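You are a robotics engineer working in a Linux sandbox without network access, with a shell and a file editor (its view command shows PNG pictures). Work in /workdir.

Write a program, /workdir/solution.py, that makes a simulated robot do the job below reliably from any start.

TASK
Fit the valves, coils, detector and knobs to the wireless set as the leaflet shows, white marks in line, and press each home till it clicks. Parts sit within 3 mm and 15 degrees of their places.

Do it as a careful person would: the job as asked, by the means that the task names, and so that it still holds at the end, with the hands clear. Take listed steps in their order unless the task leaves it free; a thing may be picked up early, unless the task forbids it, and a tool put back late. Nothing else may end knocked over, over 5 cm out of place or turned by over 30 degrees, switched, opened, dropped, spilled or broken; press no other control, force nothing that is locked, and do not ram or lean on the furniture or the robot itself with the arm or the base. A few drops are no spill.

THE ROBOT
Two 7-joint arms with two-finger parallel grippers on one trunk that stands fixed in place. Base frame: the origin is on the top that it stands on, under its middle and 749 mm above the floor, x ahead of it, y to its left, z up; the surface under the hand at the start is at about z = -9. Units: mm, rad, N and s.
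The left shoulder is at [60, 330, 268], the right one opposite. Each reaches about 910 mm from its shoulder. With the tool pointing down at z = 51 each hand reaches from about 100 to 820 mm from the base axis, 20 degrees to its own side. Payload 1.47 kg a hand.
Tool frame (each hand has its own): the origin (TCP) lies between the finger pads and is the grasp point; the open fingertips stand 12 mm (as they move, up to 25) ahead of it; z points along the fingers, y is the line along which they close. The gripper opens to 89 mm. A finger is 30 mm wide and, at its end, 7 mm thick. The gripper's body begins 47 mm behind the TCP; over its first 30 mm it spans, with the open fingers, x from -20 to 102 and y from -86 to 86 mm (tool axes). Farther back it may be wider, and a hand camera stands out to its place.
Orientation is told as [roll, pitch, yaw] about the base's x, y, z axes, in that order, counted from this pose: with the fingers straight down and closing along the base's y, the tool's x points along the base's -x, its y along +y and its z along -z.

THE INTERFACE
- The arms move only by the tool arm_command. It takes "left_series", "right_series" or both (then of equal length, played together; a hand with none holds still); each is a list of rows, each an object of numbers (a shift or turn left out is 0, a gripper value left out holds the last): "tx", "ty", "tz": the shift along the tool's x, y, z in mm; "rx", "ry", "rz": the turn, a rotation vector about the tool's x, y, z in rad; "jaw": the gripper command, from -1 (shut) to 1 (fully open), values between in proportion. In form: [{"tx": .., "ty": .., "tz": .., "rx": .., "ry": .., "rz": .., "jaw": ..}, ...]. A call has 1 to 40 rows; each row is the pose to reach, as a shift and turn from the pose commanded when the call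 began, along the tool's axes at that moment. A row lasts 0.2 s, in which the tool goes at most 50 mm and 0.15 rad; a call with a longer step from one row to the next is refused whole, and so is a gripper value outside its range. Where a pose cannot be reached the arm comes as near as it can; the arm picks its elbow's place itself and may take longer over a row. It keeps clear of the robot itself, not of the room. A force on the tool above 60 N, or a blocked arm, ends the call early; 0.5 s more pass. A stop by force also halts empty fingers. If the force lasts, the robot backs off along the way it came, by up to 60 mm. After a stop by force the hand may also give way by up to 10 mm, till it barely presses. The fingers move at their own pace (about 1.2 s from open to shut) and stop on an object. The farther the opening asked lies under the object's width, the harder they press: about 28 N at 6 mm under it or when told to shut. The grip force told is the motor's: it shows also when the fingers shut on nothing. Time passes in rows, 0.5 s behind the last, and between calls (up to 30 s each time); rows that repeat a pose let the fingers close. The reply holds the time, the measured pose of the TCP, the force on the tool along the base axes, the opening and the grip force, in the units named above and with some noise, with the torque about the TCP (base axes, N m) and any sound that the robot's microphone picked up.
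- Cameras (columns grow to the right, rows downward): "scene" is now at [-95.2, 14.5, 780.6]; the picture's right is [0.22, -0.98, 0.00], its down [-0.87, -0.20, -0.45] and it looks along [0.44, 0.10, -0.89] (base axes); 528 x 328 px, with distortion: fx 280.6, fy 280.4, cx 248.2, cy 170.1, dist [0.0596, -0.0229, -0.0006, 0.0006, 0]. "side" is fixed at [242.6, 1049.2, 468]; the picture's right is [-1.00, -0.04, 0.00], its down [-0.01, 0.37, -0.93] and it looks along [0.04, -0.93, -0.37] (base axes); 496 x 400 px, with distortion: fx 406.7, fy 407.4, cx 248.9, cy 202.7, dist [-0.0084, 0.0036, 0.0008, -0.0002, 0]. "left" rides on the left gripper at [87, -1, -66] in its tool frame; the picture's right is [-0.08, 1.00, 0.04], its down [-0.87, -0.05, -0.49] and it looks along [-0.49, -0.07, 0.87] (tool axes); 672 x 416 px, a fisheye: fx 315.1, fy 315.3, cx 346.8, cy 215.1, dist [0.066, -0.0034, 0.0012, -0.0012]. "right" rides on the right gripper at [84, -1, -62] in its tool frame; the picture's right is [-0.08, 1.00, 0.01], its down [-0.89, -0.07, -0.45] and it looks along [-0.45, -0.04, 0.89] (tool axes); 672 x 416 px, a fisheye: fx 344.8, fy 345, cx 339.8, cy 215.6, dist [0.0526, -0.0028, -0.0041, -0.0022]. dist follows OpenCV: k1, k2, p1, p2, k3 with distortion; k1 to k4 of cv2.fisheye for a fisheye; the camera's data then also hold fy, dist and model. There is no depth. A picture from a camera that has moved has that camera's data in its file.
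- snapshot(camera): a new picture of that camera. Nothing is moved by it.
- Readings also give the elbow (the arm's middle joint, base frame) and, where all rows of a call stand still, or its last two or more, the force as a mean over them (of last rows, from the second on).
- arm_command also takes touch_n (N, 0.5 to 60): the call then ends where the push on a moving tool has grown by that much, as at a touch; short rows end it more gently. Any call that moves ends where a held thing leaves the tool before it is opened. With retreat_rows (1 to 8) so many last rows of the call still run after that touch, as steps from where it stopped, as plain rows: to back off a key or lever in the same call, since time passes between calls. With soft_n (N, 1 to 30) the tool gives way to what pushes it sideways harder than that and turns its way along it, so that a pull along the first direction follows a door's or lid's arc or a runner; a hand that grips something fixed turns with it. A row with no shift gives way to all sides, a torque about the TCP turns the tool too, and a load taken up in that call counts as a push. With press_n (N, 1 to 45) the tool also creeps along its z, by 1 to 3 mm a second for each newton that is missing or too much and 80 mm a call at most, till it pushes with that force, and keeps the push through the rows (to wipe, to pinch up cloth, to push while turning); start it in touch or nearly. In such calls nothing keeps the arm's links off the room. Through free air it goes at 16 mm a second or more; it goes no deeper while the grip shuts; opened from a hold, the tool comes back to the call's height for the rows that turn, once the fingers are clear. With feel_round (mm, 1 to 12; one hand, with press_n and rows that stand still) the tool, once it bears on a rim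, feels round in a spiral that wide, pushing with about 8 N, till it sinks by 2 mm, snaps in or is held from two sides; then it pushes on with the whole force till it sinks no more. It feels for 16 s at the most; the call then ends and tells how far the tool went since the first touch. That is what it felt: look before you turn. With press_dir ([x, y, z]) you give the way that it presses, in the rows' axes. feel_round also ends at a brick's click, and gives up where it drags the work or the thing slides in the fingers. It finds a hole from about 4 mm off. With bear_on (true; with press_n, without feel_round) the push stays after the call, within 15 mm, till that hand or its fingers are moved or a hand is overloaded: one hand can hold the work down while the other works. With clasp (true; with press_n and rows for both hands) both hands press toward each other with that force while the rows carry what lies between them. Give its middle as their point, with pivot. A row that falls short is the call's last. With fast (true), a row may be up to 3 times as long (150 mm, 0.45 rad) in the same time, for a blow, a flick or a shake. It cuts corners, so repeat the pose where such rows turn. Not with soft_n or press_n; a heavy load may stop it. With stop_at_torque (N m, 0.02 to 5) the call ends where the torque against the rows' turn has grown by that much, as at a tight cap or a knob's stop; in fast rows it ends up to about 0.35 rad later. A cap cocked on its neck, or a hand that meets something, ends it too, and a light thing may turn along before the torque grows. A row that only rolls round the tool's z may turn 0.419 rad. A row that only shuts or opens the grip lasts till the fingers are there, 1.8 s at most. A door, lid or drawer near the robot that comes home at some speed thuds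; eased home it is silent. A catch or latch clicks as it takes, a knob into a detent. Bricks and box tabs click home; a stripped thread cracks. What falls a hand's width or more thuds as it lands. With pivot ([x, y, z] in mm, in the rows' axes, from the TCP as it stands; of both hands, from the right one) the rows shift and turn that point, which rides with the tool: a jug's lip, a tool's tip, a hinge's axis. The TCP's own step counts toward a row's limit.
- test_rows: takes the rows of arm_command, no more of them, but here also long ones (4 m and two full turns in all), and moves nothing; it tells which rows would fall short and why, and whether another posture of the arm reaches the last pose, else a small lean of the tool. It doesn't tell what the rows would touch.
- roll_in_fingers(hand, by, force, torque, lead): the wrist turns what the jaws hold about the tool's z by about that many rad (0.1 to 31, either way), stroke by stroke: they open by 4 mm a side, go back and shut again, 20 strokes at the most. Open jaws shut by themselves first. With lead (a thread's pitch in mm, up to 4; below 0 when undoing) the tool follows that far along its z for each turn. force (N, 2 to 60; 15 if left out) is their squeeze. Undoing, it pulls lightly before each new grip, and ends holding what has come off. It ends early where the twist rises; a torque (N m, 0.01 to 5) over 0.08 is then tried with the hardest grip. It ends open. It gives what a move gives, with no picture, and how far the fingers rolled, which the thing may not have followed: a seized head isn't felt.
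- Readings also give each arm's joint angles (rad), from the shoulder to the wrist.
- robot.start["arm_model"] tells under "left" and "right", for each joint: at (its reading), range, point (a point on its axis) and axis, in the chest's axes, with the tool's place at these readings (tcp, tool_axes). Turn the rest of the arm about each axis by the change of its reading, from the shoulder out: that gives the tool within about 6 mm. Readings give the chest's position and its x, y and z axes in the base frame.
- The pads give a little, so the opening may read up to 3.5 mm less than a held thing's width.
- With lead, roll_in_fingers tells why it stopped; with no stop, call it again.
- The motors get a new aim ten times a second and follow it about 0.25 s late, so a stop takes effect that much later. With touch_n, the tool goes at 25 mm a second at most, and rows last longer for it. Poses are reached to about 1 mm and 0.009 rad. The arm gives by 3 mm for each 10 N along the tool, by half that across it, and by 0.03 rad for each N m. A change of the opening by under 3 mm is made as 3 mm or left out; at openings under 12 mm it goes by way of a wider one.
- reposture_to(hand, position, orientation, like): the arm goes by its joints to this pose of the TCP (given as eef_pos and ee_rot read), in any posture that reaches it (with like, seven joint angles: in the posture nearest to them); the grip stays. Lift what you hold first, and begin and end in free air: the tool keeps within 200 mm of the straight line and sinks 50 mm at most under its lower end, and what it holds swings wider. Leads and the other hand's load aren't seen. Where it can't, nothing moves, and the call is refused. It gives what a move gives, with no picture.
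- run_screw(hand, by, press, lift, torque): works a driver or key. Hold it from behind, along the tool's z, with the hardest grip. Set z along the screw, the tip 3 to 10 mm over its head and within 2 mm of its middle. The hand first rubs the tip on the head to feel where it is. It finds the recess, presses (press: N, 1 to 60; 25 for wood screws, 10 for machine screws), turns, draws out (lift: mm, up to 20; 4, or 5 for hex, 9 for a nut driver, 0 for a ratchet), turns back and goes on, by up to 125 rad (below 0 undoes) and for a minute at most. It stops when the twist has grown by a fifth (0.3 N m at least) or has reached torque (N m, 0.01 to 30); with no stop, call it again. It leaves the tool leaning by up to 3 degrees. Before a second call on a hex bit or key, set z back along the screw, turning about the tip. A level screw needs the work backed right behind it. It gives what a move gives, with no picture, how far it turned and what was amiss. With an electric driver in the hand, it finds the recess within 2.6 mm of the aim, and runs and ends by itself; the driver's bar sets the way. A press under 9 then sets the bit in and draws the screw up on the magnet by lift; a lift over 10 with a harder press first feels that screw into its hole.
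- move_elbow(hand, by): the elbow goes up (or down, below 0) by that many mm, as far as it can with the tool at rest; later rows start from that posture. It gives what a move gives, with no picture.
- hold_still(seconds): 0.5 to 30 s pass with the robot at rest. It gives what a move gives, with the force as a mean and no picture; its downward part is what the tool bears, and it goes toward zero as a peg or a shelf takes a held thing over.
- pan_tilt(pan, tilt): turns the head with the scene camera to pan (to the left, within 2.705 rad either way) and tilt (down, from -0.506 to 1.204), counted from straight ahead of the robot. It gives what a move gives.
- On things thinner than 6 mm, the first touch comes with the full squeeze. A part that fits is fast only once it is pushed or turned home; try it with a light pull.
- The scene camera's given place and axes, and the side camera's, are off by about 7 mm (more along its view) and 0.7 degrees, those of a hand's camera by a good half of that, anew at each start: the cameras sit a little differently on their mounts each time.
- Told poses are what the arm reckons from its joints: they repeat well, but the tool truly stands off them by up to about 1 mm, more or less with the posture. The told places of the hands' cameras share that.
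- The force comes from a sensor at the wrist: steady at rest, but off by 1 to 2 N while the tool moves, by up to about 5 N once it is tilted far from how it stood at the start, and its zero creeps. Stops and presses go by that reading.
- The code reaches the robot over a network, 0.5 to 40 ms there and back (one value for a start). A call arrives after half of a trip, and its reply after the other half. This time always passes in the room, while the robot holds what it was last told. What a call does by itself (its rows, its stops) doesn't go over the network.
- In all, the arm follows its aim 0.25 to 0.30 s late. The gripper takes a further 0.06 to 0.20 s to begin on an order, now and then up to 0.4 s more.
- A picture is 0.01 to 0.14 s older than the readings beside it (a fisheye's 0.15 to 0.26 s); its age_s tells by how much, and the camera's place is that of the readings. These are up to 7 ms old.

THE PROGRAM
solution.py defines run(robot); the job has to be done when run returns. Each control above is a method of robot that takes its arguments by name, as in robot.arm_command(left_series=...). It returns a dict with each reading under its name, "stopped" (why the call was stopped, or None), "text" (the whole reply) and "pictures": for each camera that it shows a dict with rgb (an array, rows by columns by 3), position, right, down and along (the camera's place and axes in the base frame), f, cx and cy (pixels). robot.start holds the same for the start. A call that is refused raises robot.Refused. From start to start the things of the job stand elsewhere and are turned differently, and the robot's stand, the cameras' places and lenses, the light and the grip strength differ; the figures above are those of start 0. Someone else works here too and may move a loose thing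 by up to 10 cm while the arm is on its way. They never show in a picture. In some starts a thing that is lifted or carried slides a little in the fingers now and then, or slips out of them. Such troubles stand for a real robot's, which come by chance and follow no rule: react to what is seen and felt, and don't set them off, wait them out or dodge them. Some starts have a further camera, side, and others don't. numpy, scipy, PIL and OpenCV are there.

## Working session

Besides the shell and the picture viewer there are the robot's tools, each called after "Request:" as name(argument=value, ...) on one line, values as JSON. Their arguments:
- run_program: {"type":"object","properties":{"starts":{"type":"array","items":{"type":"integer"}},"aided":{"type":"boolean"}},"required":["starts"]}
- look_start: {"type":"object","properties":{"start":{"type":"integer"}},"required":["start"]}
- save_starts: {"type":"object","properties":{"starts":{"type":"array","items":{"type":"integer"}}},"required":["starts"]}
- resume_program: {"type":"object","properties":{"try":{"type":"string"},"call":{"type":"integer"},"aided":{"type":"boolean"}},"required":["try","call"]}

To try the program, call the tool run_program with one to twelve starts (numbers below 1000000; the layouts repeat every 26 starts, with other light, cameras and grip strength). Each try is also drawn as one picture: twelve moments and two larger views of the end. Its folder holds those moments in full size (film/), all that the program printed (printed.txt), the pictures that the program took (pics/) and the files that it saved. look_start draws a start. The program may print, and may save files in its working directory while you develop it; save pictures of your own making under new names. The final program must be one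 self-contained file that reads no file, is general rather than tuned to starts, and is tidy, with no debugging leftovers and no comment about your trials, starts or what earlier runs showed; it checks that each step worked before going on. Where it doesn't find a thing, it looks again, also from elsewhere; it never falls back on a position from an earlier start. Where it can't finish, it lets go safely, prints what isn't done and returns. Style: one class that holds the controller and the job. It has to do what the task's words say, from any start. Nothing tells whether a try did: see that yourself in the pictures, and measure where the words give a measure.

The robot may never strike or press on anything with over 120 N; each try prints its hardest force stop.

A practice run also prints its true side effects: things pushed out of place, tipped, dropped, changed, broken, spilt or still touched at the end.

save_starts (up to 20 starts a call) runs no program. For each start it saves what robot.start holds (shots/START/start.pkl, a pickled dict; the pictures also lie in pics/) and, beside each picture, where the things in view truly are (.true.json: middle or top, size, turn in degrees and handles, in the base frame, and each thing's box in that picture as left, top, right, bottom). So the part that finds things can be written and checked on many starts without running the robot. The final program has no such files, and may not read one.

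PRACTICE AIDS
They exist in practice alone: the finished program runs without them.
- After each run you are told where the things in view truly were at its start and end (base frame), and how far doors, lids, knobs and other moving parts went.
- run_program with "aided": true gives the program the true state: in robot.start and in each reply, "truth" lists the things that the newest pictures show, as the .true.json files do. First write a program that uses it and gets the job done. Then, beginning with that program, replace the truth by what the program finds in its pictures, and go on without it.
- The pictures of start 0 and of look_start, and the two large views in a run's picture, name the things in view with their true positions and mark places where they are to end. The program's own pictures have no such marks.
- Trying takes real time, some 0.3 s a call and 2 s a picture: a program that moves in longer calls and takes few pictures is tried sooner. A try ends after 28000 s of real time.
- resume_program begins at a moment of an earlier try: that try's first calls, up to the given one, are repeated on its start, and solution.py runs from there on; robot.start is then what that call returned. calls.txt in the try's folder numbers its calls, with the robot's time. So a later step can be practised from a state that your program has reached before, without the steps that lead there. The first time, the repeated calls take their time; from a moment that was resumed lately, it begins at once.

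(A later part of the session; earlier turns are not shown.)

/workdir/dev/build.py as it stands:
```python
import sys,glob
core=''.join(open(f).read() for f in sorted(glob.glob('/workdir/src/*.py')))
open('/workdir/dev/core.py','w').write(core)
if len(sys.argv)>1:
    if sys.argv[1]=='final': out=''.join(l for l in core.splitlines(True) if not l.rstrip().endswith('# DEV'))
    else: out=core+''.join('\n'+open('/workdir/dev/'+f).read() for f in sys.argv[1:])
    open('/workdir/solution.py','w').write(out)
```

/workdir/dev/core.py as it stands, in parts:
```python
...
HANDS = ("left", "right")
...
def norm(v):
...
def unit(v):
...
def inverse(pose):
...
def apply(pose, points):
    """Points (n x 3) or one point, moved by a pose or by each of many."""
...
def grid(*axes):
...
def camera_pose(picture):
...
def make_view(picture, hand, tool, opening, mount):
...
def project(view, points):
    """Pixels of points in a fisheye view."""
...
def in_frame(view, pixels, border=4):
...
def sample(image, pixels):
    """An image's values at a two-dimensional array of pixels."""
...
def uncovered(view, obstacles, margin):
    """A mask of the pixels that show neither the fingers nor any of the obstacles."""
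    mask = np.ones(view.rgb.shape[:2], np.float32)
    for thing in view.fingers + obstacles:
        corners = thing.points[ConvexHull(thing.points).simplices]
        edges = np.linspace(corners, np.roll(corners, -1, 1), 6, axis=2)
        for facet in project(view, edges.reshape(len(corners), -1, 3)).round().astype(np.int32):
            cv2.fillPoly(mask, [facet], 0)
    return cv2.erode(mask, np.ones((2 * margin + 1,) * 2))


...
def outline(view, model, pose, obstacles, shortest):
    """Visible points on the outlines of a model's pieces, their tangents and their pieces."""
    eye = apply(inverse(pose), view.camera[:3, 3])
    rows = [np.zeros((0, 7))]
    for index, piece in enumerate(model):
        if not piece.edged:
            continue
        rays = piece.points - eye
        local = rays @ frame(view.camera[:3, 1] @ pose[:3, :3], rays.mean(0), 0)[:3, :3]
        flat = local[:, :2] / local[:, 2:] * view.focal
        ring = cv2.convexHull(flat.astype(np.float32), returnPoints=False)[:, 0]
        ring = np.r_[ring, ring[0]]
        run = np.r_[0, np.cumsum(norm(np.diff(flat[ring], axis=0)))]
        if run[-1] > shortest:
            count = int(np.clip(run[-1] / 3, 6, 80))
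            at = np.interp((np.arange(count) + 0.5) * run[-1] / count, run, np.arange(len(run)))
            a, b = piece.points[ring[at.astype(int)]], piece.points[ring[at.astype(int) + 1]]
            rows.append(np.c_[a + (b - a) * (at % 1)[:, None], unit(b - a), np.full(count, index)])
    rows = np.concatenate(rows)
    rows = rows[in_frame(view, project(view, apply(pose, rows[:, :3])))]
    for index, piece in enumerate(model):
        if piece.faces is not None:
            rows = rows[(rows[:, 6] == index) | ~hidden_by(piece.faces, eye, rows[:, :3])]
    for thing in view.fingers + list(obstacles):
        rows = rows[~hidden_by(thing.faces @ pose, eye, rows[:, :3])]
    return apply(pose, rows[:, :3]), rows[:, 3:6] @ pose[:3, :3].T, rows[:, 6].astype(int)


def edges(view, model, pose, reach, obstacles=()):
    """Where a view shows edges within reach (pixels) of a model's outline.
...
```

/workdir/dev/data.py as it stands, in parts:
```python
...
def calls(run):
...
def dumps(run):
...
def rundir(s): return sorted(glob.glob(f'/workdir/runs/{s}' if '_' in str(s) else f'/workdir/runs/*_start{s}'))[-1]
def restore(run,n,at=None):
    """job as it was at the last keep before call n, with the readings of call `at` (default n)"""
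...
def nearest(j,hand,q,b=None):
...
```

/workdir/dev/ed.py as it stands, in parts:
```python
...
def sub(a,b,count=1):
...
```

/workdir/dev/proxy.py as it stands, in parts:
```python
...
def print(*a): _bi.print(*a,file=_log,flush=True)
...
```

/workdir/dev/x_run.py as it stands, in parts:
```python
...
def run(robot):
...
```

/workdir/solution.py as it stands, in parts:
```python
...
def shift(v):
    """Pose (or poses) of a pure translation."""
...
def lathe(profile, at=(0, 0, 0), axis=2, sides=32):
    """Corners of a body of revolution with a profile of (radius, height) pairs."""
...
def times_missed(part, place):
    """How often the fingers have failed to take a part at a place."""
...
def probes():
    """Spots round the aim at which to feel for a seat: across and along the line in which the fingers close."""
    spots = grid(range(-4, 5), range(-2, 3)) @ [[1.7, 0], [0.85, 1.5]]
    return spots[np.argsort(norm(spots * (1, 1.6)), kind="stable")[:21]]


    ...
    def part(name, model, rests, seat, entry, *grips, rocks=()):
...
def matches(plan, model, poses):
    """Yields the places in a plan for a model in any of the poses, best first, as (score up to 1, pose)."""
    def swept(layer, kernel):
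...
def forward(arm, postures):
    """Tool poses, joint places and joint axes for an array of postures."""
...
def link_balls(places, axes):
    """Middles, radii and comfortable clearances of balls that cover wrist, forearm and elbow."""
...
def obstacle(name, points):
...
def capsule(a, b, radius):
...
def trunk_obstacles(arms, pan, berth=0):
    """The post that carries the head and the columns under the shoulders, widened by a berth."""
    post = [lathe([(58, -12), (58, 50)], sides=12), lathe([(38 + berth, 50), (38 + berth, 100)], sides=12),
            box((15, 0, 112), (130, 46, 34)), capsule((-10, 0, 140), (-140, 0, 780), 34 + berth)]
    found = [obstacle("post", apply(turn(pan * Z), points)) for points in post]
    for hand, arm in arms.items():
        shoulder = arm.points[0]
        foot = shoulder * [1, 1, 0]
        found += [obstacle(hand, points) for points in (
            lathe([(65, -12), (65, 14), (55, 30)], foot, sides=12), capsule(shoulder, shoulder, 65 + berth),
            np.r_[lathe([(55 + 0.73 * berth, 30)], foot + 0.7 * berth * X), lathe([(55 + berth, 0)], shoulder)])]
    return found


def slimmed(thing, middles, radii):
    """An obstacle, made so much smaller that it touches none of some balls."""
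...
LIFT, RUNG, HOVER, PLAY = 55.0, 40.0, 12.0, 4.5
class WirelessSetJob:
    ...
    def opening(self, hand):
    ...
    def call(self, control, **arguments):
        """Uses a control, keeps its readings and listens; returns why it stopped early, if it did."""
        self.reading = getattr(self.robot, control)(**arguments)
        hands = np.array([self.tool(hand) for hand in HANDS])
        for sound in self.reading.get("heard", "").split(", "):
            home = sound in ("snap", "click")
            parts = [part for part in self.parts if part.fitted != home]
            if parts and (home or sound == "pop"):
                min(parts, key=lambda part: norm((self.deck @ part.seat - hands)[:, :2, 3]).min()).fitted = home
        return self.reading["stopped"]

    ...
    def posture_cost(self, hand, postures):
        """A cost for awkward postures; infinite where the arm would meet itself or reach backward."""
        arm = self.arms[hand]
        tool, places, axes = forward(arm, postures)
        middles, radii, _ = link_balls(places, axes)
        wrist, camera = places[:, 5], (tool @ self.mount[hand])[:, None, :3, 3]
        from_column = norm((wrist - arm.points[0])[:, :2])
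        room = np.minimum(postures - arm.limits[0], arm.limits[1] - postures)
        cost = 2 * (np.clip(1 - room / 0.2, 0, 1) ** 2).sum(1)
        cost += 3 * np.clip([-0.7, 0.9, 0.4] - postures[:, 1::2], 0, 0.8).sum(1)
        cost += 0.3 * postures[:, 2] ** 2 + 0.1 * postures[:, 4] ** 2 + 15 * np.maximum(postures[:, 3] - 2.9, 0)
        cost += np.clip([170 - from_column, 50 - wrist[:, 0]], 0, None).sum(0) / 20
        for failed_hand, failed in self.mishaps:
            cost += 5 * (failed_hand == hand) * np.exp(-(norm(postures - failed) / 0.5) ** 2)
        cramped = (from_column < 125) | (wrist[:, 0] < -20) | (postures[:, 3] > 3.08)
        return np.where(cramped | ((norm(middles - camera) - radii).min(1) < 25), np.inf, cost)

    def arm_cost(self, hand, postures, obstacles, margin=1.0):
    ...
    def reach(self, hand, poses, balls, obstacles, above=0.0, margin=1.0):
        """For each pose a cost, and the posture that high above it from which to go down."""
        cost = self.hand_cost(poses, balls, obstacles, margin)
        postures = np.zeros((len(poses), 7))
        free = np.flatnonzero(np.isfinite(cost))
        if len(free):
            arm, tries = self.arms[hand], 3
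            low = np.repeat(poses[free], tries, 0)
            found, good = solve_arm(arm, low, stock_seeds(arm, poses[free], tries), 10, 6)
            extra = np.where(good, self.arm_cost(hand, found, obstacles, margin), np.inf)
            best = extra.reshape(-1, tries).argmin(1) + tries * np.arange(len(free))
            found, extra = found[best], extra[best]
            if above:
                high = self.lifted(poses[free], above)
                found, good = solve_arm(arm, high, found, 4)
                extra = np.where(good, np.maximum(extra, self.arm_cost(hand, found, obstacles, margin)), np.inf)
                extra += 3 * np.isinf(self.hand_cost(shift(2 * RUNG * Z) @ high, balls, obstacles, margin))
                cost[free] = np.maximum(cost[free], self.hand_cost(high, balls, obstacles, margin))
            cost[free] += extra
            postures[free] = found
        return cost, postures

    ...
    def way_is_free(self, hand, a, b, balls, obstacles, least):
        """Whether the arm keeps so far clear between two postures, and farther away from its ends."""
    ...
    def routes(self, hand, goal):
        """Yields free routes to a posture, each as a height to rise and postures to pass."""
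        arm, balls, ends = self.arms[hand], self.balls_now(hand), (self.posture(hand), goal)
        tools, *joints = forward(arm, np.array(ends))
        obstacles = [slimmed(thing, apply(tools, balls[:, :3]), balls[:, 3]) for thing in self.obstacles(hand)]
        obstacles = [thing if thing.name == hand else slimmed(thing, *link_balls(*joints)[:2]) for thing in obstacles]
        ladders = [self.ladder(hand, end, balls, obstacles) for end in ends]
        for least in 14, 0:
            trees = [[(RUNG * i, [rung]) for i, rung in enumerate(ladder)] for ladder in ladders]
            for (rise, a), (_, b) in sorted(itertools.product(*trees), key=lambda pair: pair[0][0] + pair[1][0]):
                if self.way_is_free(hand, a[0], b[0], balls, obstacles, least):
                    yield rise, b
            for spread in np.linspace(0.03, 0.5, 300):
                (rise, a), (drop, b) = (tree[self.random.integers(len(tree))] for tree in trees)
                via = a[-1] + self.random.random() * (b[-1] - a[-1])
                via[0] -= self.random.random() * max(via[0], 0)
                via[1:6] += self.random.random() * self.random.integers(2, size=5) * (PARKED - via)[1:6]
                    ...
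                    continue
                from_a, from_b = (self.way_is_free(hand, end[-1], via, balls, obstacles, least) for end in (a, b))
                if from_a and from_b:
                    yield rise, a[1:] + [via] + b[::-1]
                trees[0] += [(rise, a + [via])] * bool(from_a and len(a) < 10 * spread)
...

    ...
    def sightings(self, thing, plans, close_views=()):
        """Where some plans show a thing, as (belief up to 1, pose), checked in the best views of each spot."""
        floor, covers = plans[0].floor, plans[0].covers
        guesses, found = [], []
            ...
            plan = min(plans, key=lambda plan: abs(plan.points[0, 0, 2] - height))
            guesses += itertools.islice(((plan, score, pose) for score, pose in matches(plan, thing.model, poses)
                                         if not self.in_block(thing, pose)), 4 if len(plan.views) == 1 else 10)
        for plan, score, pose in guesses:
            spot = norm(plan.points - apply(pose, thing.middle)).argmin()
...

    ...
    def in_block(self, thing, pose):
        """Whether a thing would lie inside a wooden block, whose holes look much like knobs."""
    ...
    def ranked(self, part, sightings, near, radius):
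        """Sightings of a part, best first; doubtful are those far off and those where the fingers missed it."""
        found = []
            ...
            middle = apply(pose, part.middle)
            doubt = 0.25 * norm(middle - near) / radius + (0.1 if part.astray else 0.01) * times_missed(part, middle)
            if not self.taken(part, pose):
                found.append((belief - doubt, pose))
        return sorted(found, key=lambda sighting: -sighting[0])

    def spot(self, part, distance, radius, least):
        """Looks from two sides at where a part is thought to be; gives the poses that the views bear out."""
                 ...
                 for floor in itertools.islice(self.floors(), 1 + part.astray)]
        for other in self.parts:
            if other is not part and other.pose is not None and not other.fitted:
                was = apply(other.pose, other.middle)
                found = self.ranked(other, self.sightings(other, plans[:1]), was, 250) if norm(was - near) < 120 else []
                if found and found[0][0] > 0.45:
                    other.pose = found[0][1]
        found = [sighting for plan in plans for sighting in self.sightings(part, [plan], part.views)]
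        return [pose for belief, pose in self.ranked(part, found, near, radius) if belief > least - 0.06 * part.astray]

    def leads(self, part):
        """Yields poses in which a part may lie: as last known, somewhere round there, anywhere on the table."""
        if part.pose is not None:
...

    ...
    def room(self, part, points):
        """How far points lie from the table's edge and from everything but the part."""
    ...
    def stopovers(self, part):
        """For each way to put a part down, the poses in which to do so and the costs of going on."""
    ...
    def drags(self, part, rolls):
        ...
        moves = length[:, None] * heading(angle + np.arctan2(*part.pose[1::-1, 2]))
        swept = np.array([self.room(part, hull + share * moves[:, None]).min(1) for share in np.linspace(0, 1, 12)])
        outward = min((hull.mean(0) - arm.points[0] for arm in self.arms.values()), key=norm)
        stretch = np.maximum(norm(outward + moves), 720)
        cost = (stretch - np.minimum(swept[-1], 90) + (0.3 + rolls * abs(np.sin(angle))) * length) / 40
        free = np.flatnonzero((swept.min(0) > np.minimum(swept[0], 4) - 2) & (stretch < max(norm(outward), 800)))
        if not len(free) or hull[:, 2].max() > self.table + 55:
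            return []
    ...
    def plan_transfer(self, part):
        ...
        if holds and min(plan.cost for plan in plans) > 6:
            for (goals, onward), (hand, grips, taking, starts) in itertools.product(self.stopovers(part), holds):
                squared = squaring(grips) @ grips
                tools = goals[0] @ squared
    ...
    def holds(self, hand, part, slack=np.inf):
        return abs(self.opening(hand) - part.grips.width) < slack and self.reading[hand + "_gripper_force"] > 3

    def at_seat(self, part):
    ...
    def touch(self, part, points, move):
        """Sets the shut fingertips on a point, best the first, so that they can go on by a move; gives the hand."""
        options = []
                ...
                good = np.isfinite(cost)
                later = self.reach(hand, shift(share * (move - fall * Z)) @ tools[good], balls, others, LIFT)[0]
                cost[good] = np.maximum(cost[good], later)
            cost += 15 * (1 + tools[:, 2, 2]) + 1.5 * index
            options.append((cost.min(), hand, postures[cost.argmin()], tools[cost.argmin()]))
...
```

```bash
cd /workdir/dev; cat tmp.py; cat data.py; ls ../shots | wc -l; ls ../runs | wc -l; ls ../runs | cut -d_ -f1 | sort | uniq -c | tr '\n' ' '; cat ed.py; df -h /workdir | tail -1
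```

```text
from data import *
best=[]
for run in '024_start297','024_start298','024_start291':
    j,p=restore(run,400); L=[o for o in j.furniture if o.name=='leaflet'][0].points
    a,b,c=L[0],L[4],L[1]
    g=grid(np.linspace(1,0,660),np.linspace(0,1,780)).reshape(660,780,2); P=a+g[...,1:]*(b-a)+g[...,:1]*(c-a)
    acc=np.zeros((660,780,3)); W=np.zeros((660,780))
    for i,(nm,kw,r) in enumerate(calls(rundir(run))):
        if isinstance(r,dict) and 'left_eef_pos' in r: last=r
        if nm=='snapshot' and kw['camera'] in HANDS:
            h=kw['camera']; q=dict(r['pictures'][h]); q['rgb']=cv2.imdecode(q['rgb'],1)
            v=make_view(q,h,camera_pose(q)@inverse(j.told_mount[h]),last[h+'_gripper_width'],j.mount[h]); u=project(v,P)
            d=v.camera[:3,3]-P; w=in_frame(v,u)*sample(uncovered(v,[],9),u)*(unit(d)@unit(np.cross(b-a,c-a)))/norm(d)**2
            m=w>W; acc[m]=sample(np.float32(q['rgb']),u)[m]; W[m]=w[m]
    best.append((W.mean(),acc))
best.sort(key=lambda b:-b[0])
cv2.imwrite('../v/a.png',np.hstack([b[1] for b in best[:2]])[...,::-1])
import pickle,glob,sys,time,os
from core import *
from mont import mont
np.set_printoptions(precision=2,suppress=True,linewidth=200)
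SURVEYS=sorted(glob.glob('/workdir/runs/009_*')+glob.glob('/workdir/runs/010_*'),key=lambda r:r[-3:])
def calls(run):
    f=open(run+'/calls.pk','rb')
    while True:
        try: yield pickle.load(f)
        except Exception: return
def tool_of(r,h):
    P=shift(r[h+'_eef_pos']); P[:3,:3]=Rotation.from_euler('xyz',r[h+'_ee_rot']).as_matrix(); return P@FINGERS_DOWN
def load(run):
    V=[];T={};mount={}
    for i,(n,kw,r) in enumerate(calls(run)):
        if n=='tag': V[-1].tag=r; continue
        if not isinstance(r,dict): continue
        if n=='start': start=r
        for t in r.get('truth') or []:
            k=t['name']
            if k=='tuning knob' and k in T and norm(np.subtract(T[k]['centre'],t['centre']))>25: k+='2'
            T[k]=t
        if 'left_eef_pos' in r: last=r
        if n=='snapshot' and kw['camera'] in HANDS:
            h=kw['camera']; p=dict(r['pictures'][h]); p['rgb']=cv2.imdecode(p['rgb'],1); t=tool_of(last,h)
            mount.setdefault(h,inverse(t)@camera_pose(p))
            v=make_view(p,h,camera_pose(p)@inverse(mount[h]),last[h+'_gripper_width'],mount[h]); v.tag=None; v.n=i; v.reading=last; V.append(v)
    return Record(views=V,truth=T,mount=mount,start=start)
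def untone(t,gain=1):
    return np.clip(np.exp(t@np.linalg.inv(TONE_AXES).T)*gain-10,0,255).astype(np.uint8)[...,::-1]
def true_pose(t): return shift(t['centre'])@turn(deg(t['yaw'])*Z)@turn(deg(t['tilt'])*X)
def true_deck(T):
    t=T['wireless set']; s=t['size'][0]/350
    return shift([*t['centre'][:2],t['foot_top_z'][0]+66.3*s])@turn(deg(t['yaw'])*Z),s
def overlay(v,items,z=2,crop=True,obstacles=(),reach=3):
    im=cv2.resize(np.clip(v.rgb,0,255).astype(np.uint8)[...,::-1],None,fx=z,fy=z,interpolation=cv2.INTER_CUBIC); U=[]
    for model,pose in items:
        e=edges(v,model,pose,reach,obstacles); u=project(v,e.points); U.append(u)
        for p,g,c in zip(u,e.gaps,e.clear): cv2.circle(im,tuple(np.round((p+.5)*z-.5).astype(int)),1,(0,255,0) if c>.5 and abs(g)<1.2 else (0,0,255),-1)
    U=np.concatenate(U[:1] if crop==1 else U)
    if crop and len(U):
        lo=np.maximum(U.min(0)-25,0).astype(int)*z; hi=(U.max(0)+25).astype(int)*z; im=im[lo[1]:hi[1],lo[0]:hi[0]]
    return im
def loadcal(run):
    D=load(run); D.mounts,D.deck,D.scale,D.top=pickle.load(open(run+'/cal.pk','rb'))
    for v in D.views: v.camera=v.tool@D.mounts[v.hand]
    D.survey=[v for v in D.views if v.tag=='survey']; even_out(D.survey); D.table=D.deck[2,3]-DECK_HEIGHT*D.scale
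    return D
from multiprocessing import Pool
cv2.setNumThreads(1)
def offline_job(D):
    st=dict(D.start); R=Record(start=st,snapshot=lambda camera:st); j=WirelessSetJob(R); j.views=[v for v in D.views if v.tag=='survey']; return j
def cal_job(run,tags=(None,'survey','set')):
    D=load(run); j=offline_job(D); j.mount,j.deck,j.scale,j.top=pickle.load(open(run+'/cal.pk','rb')); j.table=j.deck[2,3]-DECK_HEIGHT*j.scale
    for v in D.views: v.camera=v.tool@j.mount[v.hand]
    j.views=[v for v in D.views if v.tag in tags]; even_out(j.views); j.parts=make_parts(j.scale)
    if not os.path.exists(run+'/furn.pk'): pickle.dump(j.fixed_furniture(),open(run+'/furn.pk','wb'))
    j.furniture=pickle.load(open(run+'/furn.pk','rb'))
    return D,j
import core; core.say=print; core.dump=core.keep=core.off=lambda *a:None
def true_parts(D,j):
    for p,k in zip(j.parts,['tuning knob','tuning knob2']+[p.name for p in j.parts[2:]]):
        p.pose=true_pose(D.truth[k])@shift(-p.middle); p.pose[2,3]+=j.table-apply(p.pose,p.hull)[:,2].min()
    j.furniture+=[obstacle('block',apply(true_pose(t),box(0,np.array(t['size'])))) for k,t in D.truth.items() if 'block' in k]
def dumps(run):
    f=open(run+'/dump.pk','rb')
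    while True:
        try: yield pickle.load(f)
        except Exception: return
def rundir(s): return sorted(glob.glob(f'/workdir/runs/{s}' if '_' in str(s) else f'/workdir/runs/*_start{s}'))[-1]
def restore(run,n,at=None):
    """job as it was at the last keep before call n, with the readings of call `at` (default n)"""
    run=rundir(run); k=[d for d in dumps(run) if d[0]=='keep' and d[1]<=n][-1]; last=None
    for i,(nm,kw,r) in enumerate(calls(run)):
        if i==0: st=r
        if isinstance(r,dict) and 'left_eef_pos' in r: last=r
        if i>=(at or n): break
    j=WirelessSetJob(Record(start=st,snapshot=lambda camera:st)); s=dict(k[3]); P=s.pop('parts'); j.__dict__.update(s); j.reading=last
    j.parts=make_parts(j.scale)
    for p,q in zip(j.parts,P): p.__dict__.update(q)
    return j,j.parts[k[2]]
def view_at(run,n,j):
    for i,(nm,kw,r) in enumerate(calls(rundir(run))):
        if isinstance(r,dict) and 'left_eef_pos' in r: last=r
        if i==n:
            h=kw['camera']; p=dict(r['pictures'][h]); p['rgb']=cv2.imdecode(p['rgb'],1)
            v=make_view(p,h,camera_pose(p)@inverse(j.told_mount[h]),last[h+'_gripper_width'],j.mount[h]); v.truth=r.get('truth'); return v
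def nearest(j,hand,q,b=None):
    a=j.arms[hand]; b=j.balls_now(hand) if b is None else b; T,pl,ax=forward(a,np.array(q)[None]); m,r,_=link_balls(pl,ax)
    M=np.r_[apply(T[0],b[:,:3]),m[0]]; R=np.r_[b[:,3],r]; o=[]
    for t in j.obstacles(hand):
        d=distance_to(t.faces,M)-R
        if t.name==hand: d[-4:]=999
        o.append((round(float(d.min())),t.name,int(d.argmin())-len(b)))
    return sorted(o)[:3]
def survey_job(run):
    """job of a full run, with its survey views"""
    n=[d for d in dumps(rundir(run)) if d[0]=='keep'][0][1]; j,p=restore(run,n); j.views=[]
    for i,(nm,kw,r) in enumerate(calls(rundir(run))):
        if isinstance(r,dict) and 'left_eef_pos' in r: last=r
        if i>=n: break
        if nm=='snapshot' and i>2:
            h=kw['camera']; p=dict(r['pictures'][h]); p['rgb']=cv2.imdecode(p['rgb'],1)
            j.views.append(make_view(p,h,camera_pose(p)@inverse(j.told_mount[h]),last[h+'_gripper_width'],j.mount[h]))
    even_out(j.views); return j
def plan_image(j):
    pl=plan_view(j.views,(-60,-700),(900,700),j.table+10,2)
    im=np.ascontiguousarray(untone(pl.tones+tone([150,150,150]))[::-1,::-1])
    def px(p): return tuple(int(v) for v in ((700-p[1])/2,(900-p[0])/2))
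    for o in j.obstacles('left'): cv2.polylines(im,[cv2.convexHull(np.array([px(p) for p in o.points]))],True,(0,255,255),1)
    return im
def state(start,n,at=None):
    r=rundir(start).split('/')[-1]; j,p=restore(r,n,at); f=f'/tmp/plan_{r}.pk'
    if not os.path.exists(f):
        J=survey_job(r); J.find_all([],J.covers()); J.plan.views=J.plan.worth=None; pickle.dump((J.plan,plan_image(J)),open(f,'wb'))
    j.plan,j.image=pickle.load(open(f,'rb')); return j,p
32
117
      1 003       1 004       1 005       1 007       2 008      12 009      12 010       3 011       2 012       7 013       1 014      12 015       8 016      12 017       5 020      12 021       1 022      12 023      12 024 import glob
def sub(a,b,count=1):
    hits=[f for f in glob.glob('/workdir/src/*.py') if a in open(f).read()]
    n=sum(open(f).read().count(a) for f in hits)
    assert n==count or (count==0 and n),(n,a)
    for f in hits: s=open(f).read(); open(f,'w').write(s.replace(a,b))
def swap(name,text):
    """replace a whole def (function or method) by text"""
    import re
    ind='    ' if text.startswith('    ') or name.startswith('.') else ''; name=name.lstrip('.')
    for f in glob.glob('/workdir/src/*.py'):
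        s=open(f).read(); m=re.search(r'^%sdef %s\(.*?(?=\n+(?:^%s\S|^\S|\Z))'%(ind,name,ind),s,re.S|re.M)
        if m:
            rest=s[m.end():]
            open(f,'w').write(s[:m.start()]+(text.rstrip('\n')+rest if text else rest.lstrip('\n'))); return
    raise KeyError(name)
/dev/vda        252G   13G   70G  15% /
```

```bash
cd /workdir/dev; cat > tmp.py <<'E'
from data import *
def one(run):
    j,p=restore(run,400); L=[o for o in j.furniture if o.name=='leaflet'][0].points
    a,b,c=L[0],L[4],L[1]
    g=grid(np.linspace(1,0,400),np.linspace(0,1,480)).reshape(400,480,2); P=a+g[...,1:]*(b-a)+g[...,:1]*(c-a)
    Q=apply(j.deck,j.scale*grid(np.linspace(90,-90,120),np.linspace(-180,180,240),[5])[:,[1,0,2]]).reshape(120,240,3)
    acc=np.zeros((400,480,3)); W=np.zeros((400,480)); acd=np.zeros((120,240,3)); bw=0
    n0=[d for d in dumps(rundir(run)) if d[0]=='keep'][0][1]
    for i,(nm,kw,r) in enumerate(calls(rundir(run))):
        if isinstance(r,dict) and 'left_eef_pos' in r: last=r
        if nm=='snapshot' and kw['camera'] in HANDS:
            h=kw['camera']; q=dict(r['pictures'][h]); q['rgb']=cv2.imdecode(q['rgb'],1)
            v=make_view(q,h,camera_pose(q)@inverse(j.told_mount[h]),last[h+'_gripper_width'],j.mount[h]); u=project(v,P)
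            d=v.camera[:3,3]-P; un=uncovered(v,[],9); w=in_frame(v,u)*sample(un,u)*(unit(d)@unit(np.cross(b-a,c-a)))/norm(d)**2
            m=w>W; acc[m]=sample(np.float32(q['rgb']),u)[m]; W[m]=w[m]
            if i<n0:
                u=project(v,Q); w=(in_frame(v,u)*sample(un,u)).mean()**4/norm(v.camera[:3,3]-j.deck[:3,3])
                if w>bw: bw=w; acd=sample(np.float32(q['rgb']),u)
    return acc,acd
runs=[r.split('/')[-1] for r in sorted(glob.glob('/workdir/runs/024_*'))]
with Pool(2) as p: R=p.map(one,runs)
cv2.imwrite('../v/a.png',np.vstack([np.hstack([r[0] for r in R[i:i+4]]) for i in (0,4,8)])[...,::-1])
cv2.imwrite('../v/b.png',np.vstack([np.hstack([r[1] for r in R[i:i+4]]) for i in (0,4,8)])[...,::-1])
E
OMP_NUM_THREADS=1 python3 tmp.py
```

```text
[ WARN:0@32.837] global loadsave.cpp:1063 imwrite_ Unsupported depth image for selected encoder is fallbacked to CV_8U.
```

View /workdir/v/a.png

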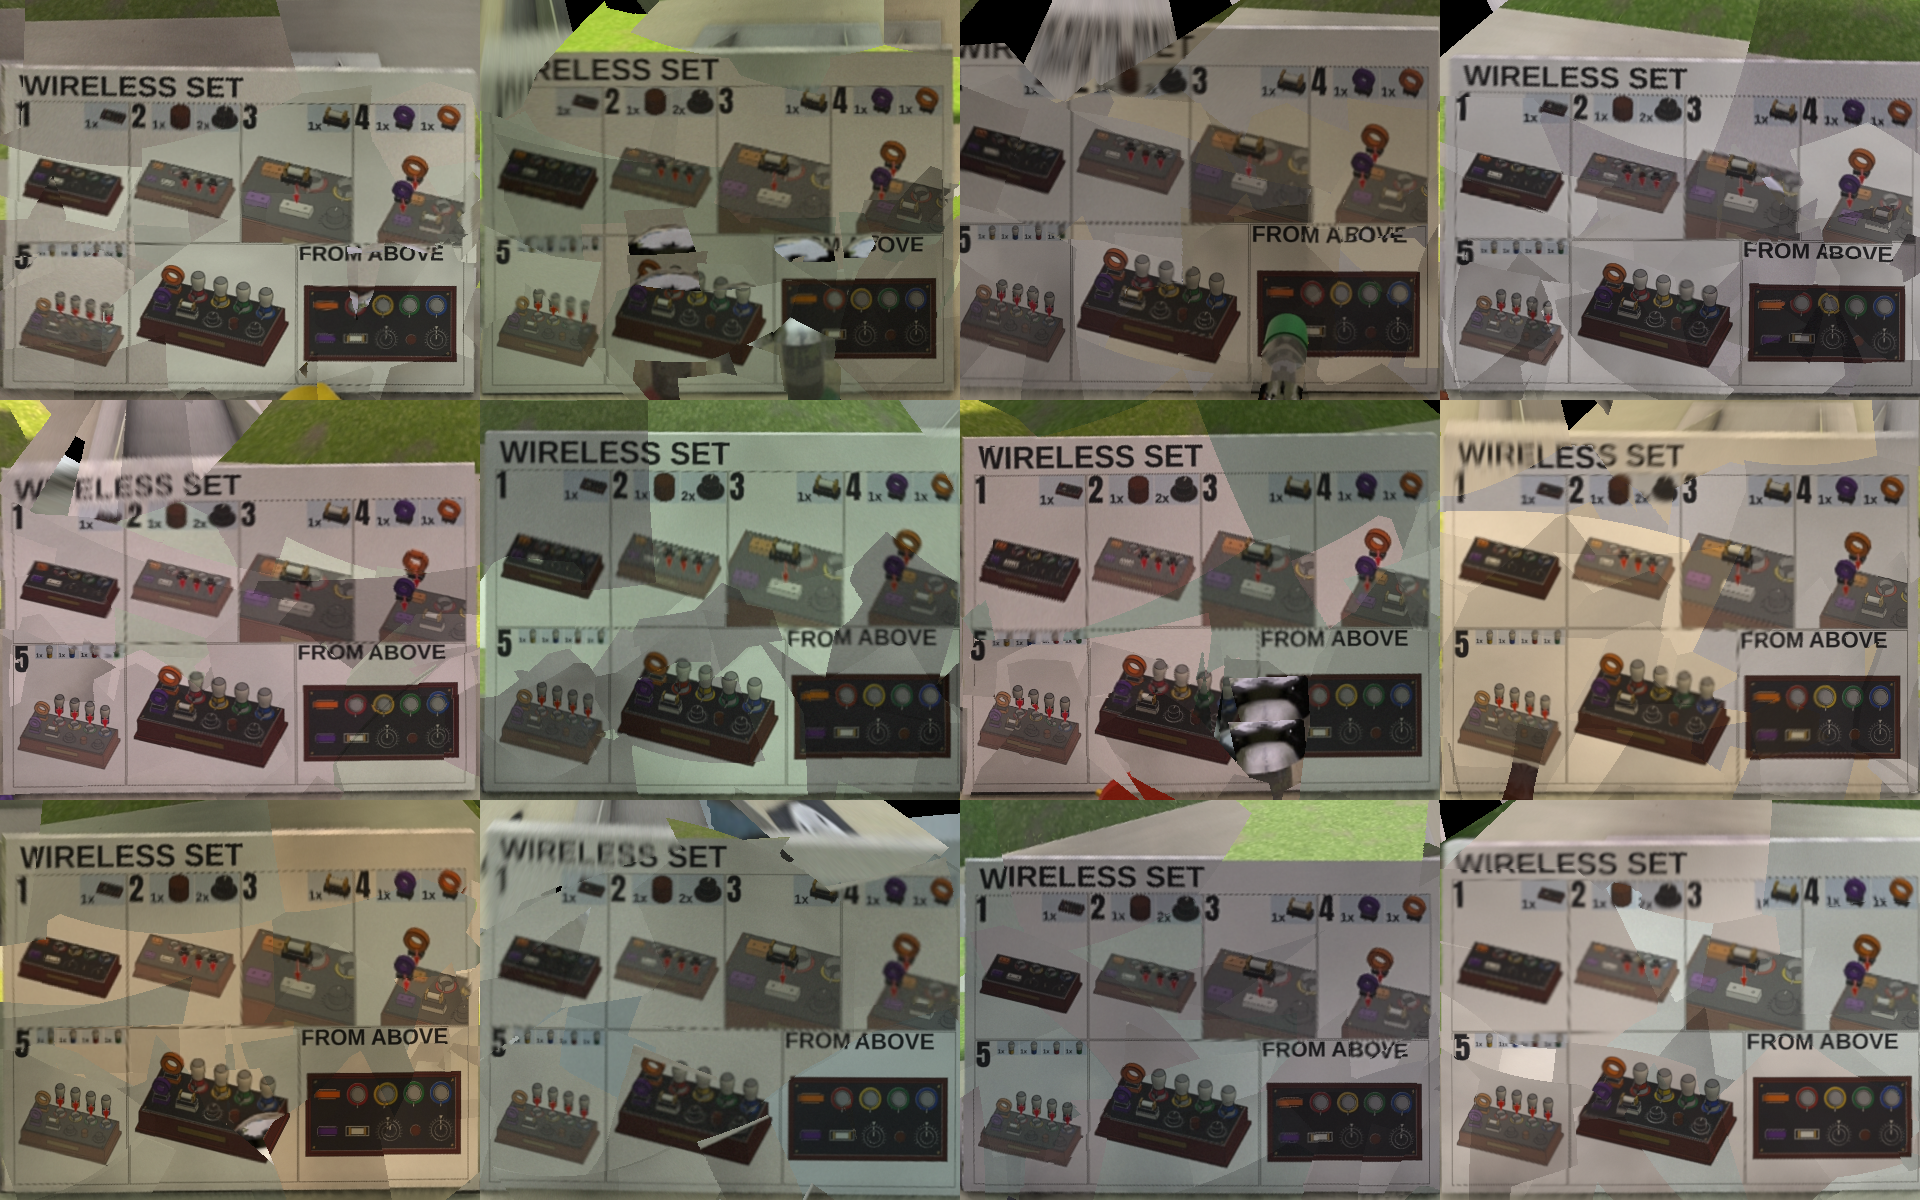

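View /workdir/v/b.png

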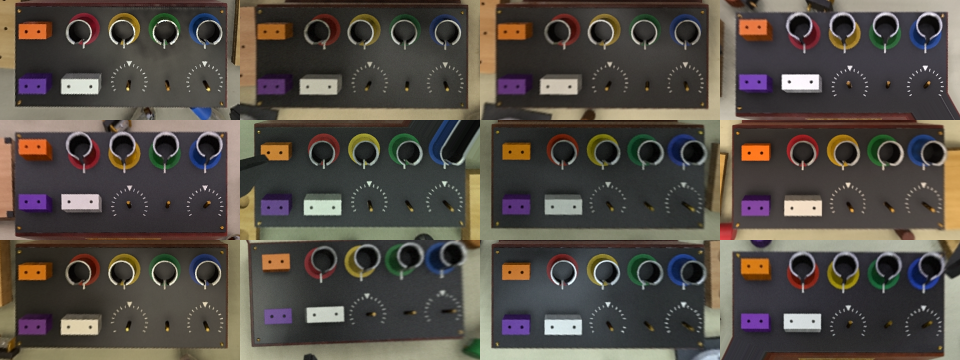

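```bash
cd /workdir/dev; cat > tmp.py <<'E'
from ed import *
sub('''"""Spots round the aim at which to feel for a seat: across and along the line in which the fingers close."""''','''"""Spots at which to feel for a seat: across and along the line in which the fingers close."""''')
sub('''        found += [obstacle(hand, points) for points in (
            lathe([(65, -12), (65, 14), (55, 30)], foot, sides=12), capsule(shoulder, shoulder, 65 + berth),
            np.r_[lathe([(55 + 0.73 * berth, 30)], foot + 0.7 * berth * X), lathe([(55 + berth, 0)], shoulder)])]
''','''        collar = lathe([(65, -12), (65, 14), (55, 30)], foot, sides=12)
        column = np.r_[lathe([(55 + 0.73 * berth, 30)], foot + 0.7 * berth * X),
                       lathe([(55 + berth, 0)], shoulder)]
        cap = capsule(shoulder, shoulder, 65 + berth)
        found += [obstacle(hand, points) for points in (collar, cap, column)]
''')
sub('''                min(parts, key=lambda part: norm((self.deck @ part.seat - hands)[:, :2, 3]).min()).fitted = home
''','''                nearest = min(parts, key=lambda part: norm((self.deck @ part.seat - hands)[:, :2, 3]).min())
                nearest.fitted = home
''')
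sub('''        cost += 0.3 * postures[:, 2] ** 2 + 0.1 * postures[:, 4] ** 2 + 15 * np.maximum(postures[:, 3] - 2.9, 0)
''','''        cost += 0.3 * postures[:, 2] ** 2 + 0.1 * postures[:, 4] ** 2
        cost += 15 * np.maximum(postures[:, 3] - 2.9, 0)
''')
sub('''                extra = np.where(good, np.maximum(extra, self.arm_cost(hand, found, obstacles, margin)), np.inf)
''','''                extra = np.maximum(extra, self.arm_cost(hand, found, obstacles, margin))
                extra[~good] = np.inf
''')
sub('''        tools, *joints = forward(arm, np.array(ends))
        obstacles = [slimmed(thing, apply(tools, balls[:, :3]), balls[:, 3]) for thing in self.obstacles(hand)]
        obstacles = [thing if thing.name == hand else slimmed(thing, *link_balls(*joints)[:2]) for thing in obstacles]
''','''        tools, *joints = forward(arm, np.array(ends))
        gripper, links = (apply(tools, balls[:, :3]), balls[:, 3]), link_balls(*joints)[:2]
        obstacles = [slimmed(thing, *gripper) for thing in self.obstacles(hand)]
        obstacles = [thing if thing.name == hand else slimmed(thing, *links) for thing in obstacles]
''')
sub('''            for (rise, a), (_, b) in sorted(itertools.product(*trees), key=lambda pair: pair[0][0] + pair[1][0]):
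''','''            pairs = sorted(itertools.product(*trees), key=lambda pair: pair[0][0] + pair[1][0])
            for (rise, a), (_, b) in pairs:
''')
sub('''                from_a, from_b = (self.way_is_free(hand, end[-1], via, balls, obstacles, least) for end in (a, b))
''','''                from_a, from_b = (self.way_is_free(hand, end[-1], via, balls, obstacles, least)
                                  for end in (a, b))
''')
sub('''"""Where some plans show a thing, as (belief up to 1, pose), checked in the best views of each spot."""''','''"""Where some plans show a thing, as (belief up to 1, pose), checked in each spot's best views."""''')
sub('''            guesses += itertools.islice(((plan, score, pose) for score, pose in matches(plan, thing.model, poses)
                                         if not self.in_block(thing, pose)), 4 if len(plan.views) == 1 else 10)
''','''            likely = ((plan, score, pose) for score, pose in matches(plan, thing.model, poses)
                      if not self.in_block(thing, pose))
            guesses += itertools.islice(likely, 4 if len(plan.views) == 1 else 10)
''')
sub('''"""Sightings of a part, best first; doubtful are those far off and those where the fingers missed it."""''','''"""Sightings of a part, best first; doubtful are those far off or where the fingers missed it."""''')
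sub('''            doubt = 0.25 * norm(middle - near) / radius + (0.1 if part.astray else 0.01) * times_missed(part, middle)
''','''            doubt = 0.25 * norm(middle - near) / radius
            doubt += (0.1 if part.astray else 0.01) * times_missed(part, middle)
''')
sub('''        for other in self.parts:
            if other is not part and other.pose is not None and not other.fitted:
                was = apply(other.pose, other.middle)
                found = self.ranked(other, self.sightings(other, plans[:1]), was, 250) if norm(was - near) < 120 else []
                if found and found[0][0] > 0.45:
                    other.pose = found[0][1]
        found = [sighting for plan in plans for sighting in self.sightings(part, [plan], part.views)]
        return [pose for belief, pose in self.ranked(part, found, near, radius) if belief > least - 0.06 * part.astray]
''','''        self.check_neighbours(part, near, plans[0])
        found = [sighting for plan in plans for sighting in self.sightings(part, [plan], part.views)]
        least -= 0.06 * part.astray
        return [pose for belief, pose in self.ranked(part, found, near, radius) if belief > least]
''')
sub('''    def spot(self, part''','''    def check_neighbours(self, part, near, plan):
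        """Finds the other loose parts round a place anew, since they may have been moved."""
        for other in self.parts:
            if other is part or other.pose is None or other.fitted:
                continue
            was = apply(other.pose, other.middle)
            if norm(was - near) < 120:
                found = self.ranked(other, self.sightings(other, [plan]), was, 250)
                if found and found[0][0] > 0.45:
                    other.pose = found[0][1]

    def spot(self, part''')
sub('''"""Yields poses in which a part may lie: as last known, somewhere round there, anywhere on the table."""''','''"""Yields poses in which a part may lie: as last known, round there, anywhere on the table."""''')
sub('''        swept = np.array([self.room(part, hull + share * moves[:, None]).min(1) for share in np.linspace(0, 1, 12)])
''','''        swept = np.array([self.room(part, hull + share * moves[:, None]).min(1)
                          for share in np.linspace(0, 1, 12)])
''')
sub('''        free = np.flatnonzero((swept.min(0) > np.minimum(swept[0], 4) - 2) & (stretch < max(norm(outward), 800)))
''','''        unhindered = swept.min(0) > np.minimum(swept[0], 4) - 2
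        free = np.flatnonzero(unhindered & (stretch < max(norm(outward), 800)))
''')
sub('''            for (goals, onward), (hand, grips, taking, starts) in itertools.product(self.stopovers(part), holds):
''','''            stopovers = self.stopovers(part)
            for (goals, onward), (hand, grips, taking, starts) in itertools.product(stopovers, holds):
''')
sub('''        return abs(self.opening(hand) - part.grips.width) < slack and self.reading[hand + "_gripper_force"] > 3
''','''        squeezes = self.reading[hand + "_gripper_force"] > 3
        return squeezes and abs(self.opening(hand) - part.grips.width) < slack
''')
sub('''"""Sets the shut fingertips on a point, best the first, so that they can go on by a move; gives the hand."""''','''"""Sets shut fingertips on a point, best the first, with room for a move; gives the hand."""''')
sub('''                later = self.reach(hand, shift(share * (move - fall * Z)) @ tools[good], balls, others, LIFT)[0]
                cost[good] = np.maximum(cost[good], later)
''','''                later = shift(share * (move - fall * Z)) @ tools[good]
                cost[good] = np.maximum(cost[good], self.reach(hand, later, balls, others, LIFT)[0])
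''')
E
python3 tmp.py; python3 build.py final; awk 'length>110 {print FNR": "length": "$0}' ../solution.py; cat > lint.py <<'E'
import ast,builtins,re,collections
s=open('/workdir/solution.py').read(); t=ast.parse(s)
words=collections.Counter(re.findall(r'[A-Za-z_]\w*',s))
for n in ast.walk(t):
    if isinstance(n,(ast.FunctionDef,ast.ClassDef)) and words[n.name]<2: print('unused def',n.name)
glob={n.name for n in t.body if isinstance(n,(ast.FunctionDef,ast.ClassDef))}|{x.id for n in t.body if isinstance(n,ast.Assign) for x in ast.walk(n) if isinstance(x,ast.Name) and isinstance(x.ctx,ast.Store)}|{(a.asname or a.name) for n in t.body if isinstance(n,(ast.Import,ast.ImportFrom)) for a in n.names}
loads={x.id for x in ast.walk(t) if isinstance(x,ast.Name) and isinstance(x.ctx,ast.Load)}
print('unused globals',glob-loads)
top=[n for n in t.body if isinstance(n,ast.FunctionDef)]+[m for n in t.body if isinstance(n,ast.ClassDef) for m in n.body if isinstance(m,ast.FunctionDef)]
for f in top:
    st={x.id for x in ast.walk(f) if isinstance(x,ast.Name) and isinstance(x.ctx,ast.Store)}|{x.arg for x in ast.walk(f) if isinstance(x,ast.arg)}|{x.name for x in ast.walk(f) if isinstance(x,ast.FunctionDef) and x is not f}
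    ld={x.id for x in ast.walk(f) if isinstance(x,ast.Name) and isinstance(x.ctx,ast.Load)}
    if st-ld-{'_','self'}: print(f.name,'unused',st-ld-{'_','self'})
    if ld-st-glob-set(dir(builtins)): print(f.name,'undefined',ld-st-glob-set(dir(builtins)))
    if st&glob: print(f.name,'shadows',st&glob)
at={x.attr for x in ast.walk(t) if isinstance(x,ast.Attribute) and isinstance(x.ctx,ast.Load)}
print('attrs never read',{x.attr for x in ast.walk(t) if isinstance(x,ast.Attribute) and isinstance(x.ctx,ast.Store)}-at, {k.arg for x in ast.walk(t) if isinstance(x,ast.Call) and getattr(x.func,'id','') in('Record','make_thing') for k in x.keywords}-at)
E
python3 lint.py; python3 build.py proxy.py x_run.py
```

```text
unused def __init__
unused globals set()
uncovered shadows {'edges'}
outline shadows {'run'}
fit_part undefined {'trouble'}
run undefined {'trouble'}
attrs never read set() {None}
```

```bash
cd /workdir/dev; cat > tmp.py <<'E'
from ed import *
sub("edges = np.linspace(corners","rims = np.linspace(corners")
sub("project(view, edges.reshape","project(view, rims.reshape")
sub('''        run = np.r_[0, np.cumsum(norm(np.diff(flat[ring], axis=0)))]
        if run[-1] > shortest:
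            count = int(np.clip(run[-1] / 3, 6, 80))
            at = np.interp((np.arange(count) + 0.5) * run[-1] / count, run, np.arange(len(run)))
''','''        arc = np.r_[0, np.cumsum(norm(np.diff(flat[ring], axis=0)))]
        if arc[-1] > shortest:
            count = int(np.clip(arc[-1] / 3, 6, 80))
            at = np.interp((np.arange(count) + 0.5) * arc[-1] / count, arc, np.arange(len(arc)))
''')
E
python3 tmp.py; python3 build.py final; python3 lint.py; python3 build.py proxy.py x_run.py
```

```text
unused def __init__
unused globals {'run'}
fit_part undefined {'trouble'}
run undefined {'trouble'}
attrs never read set() {None}
```

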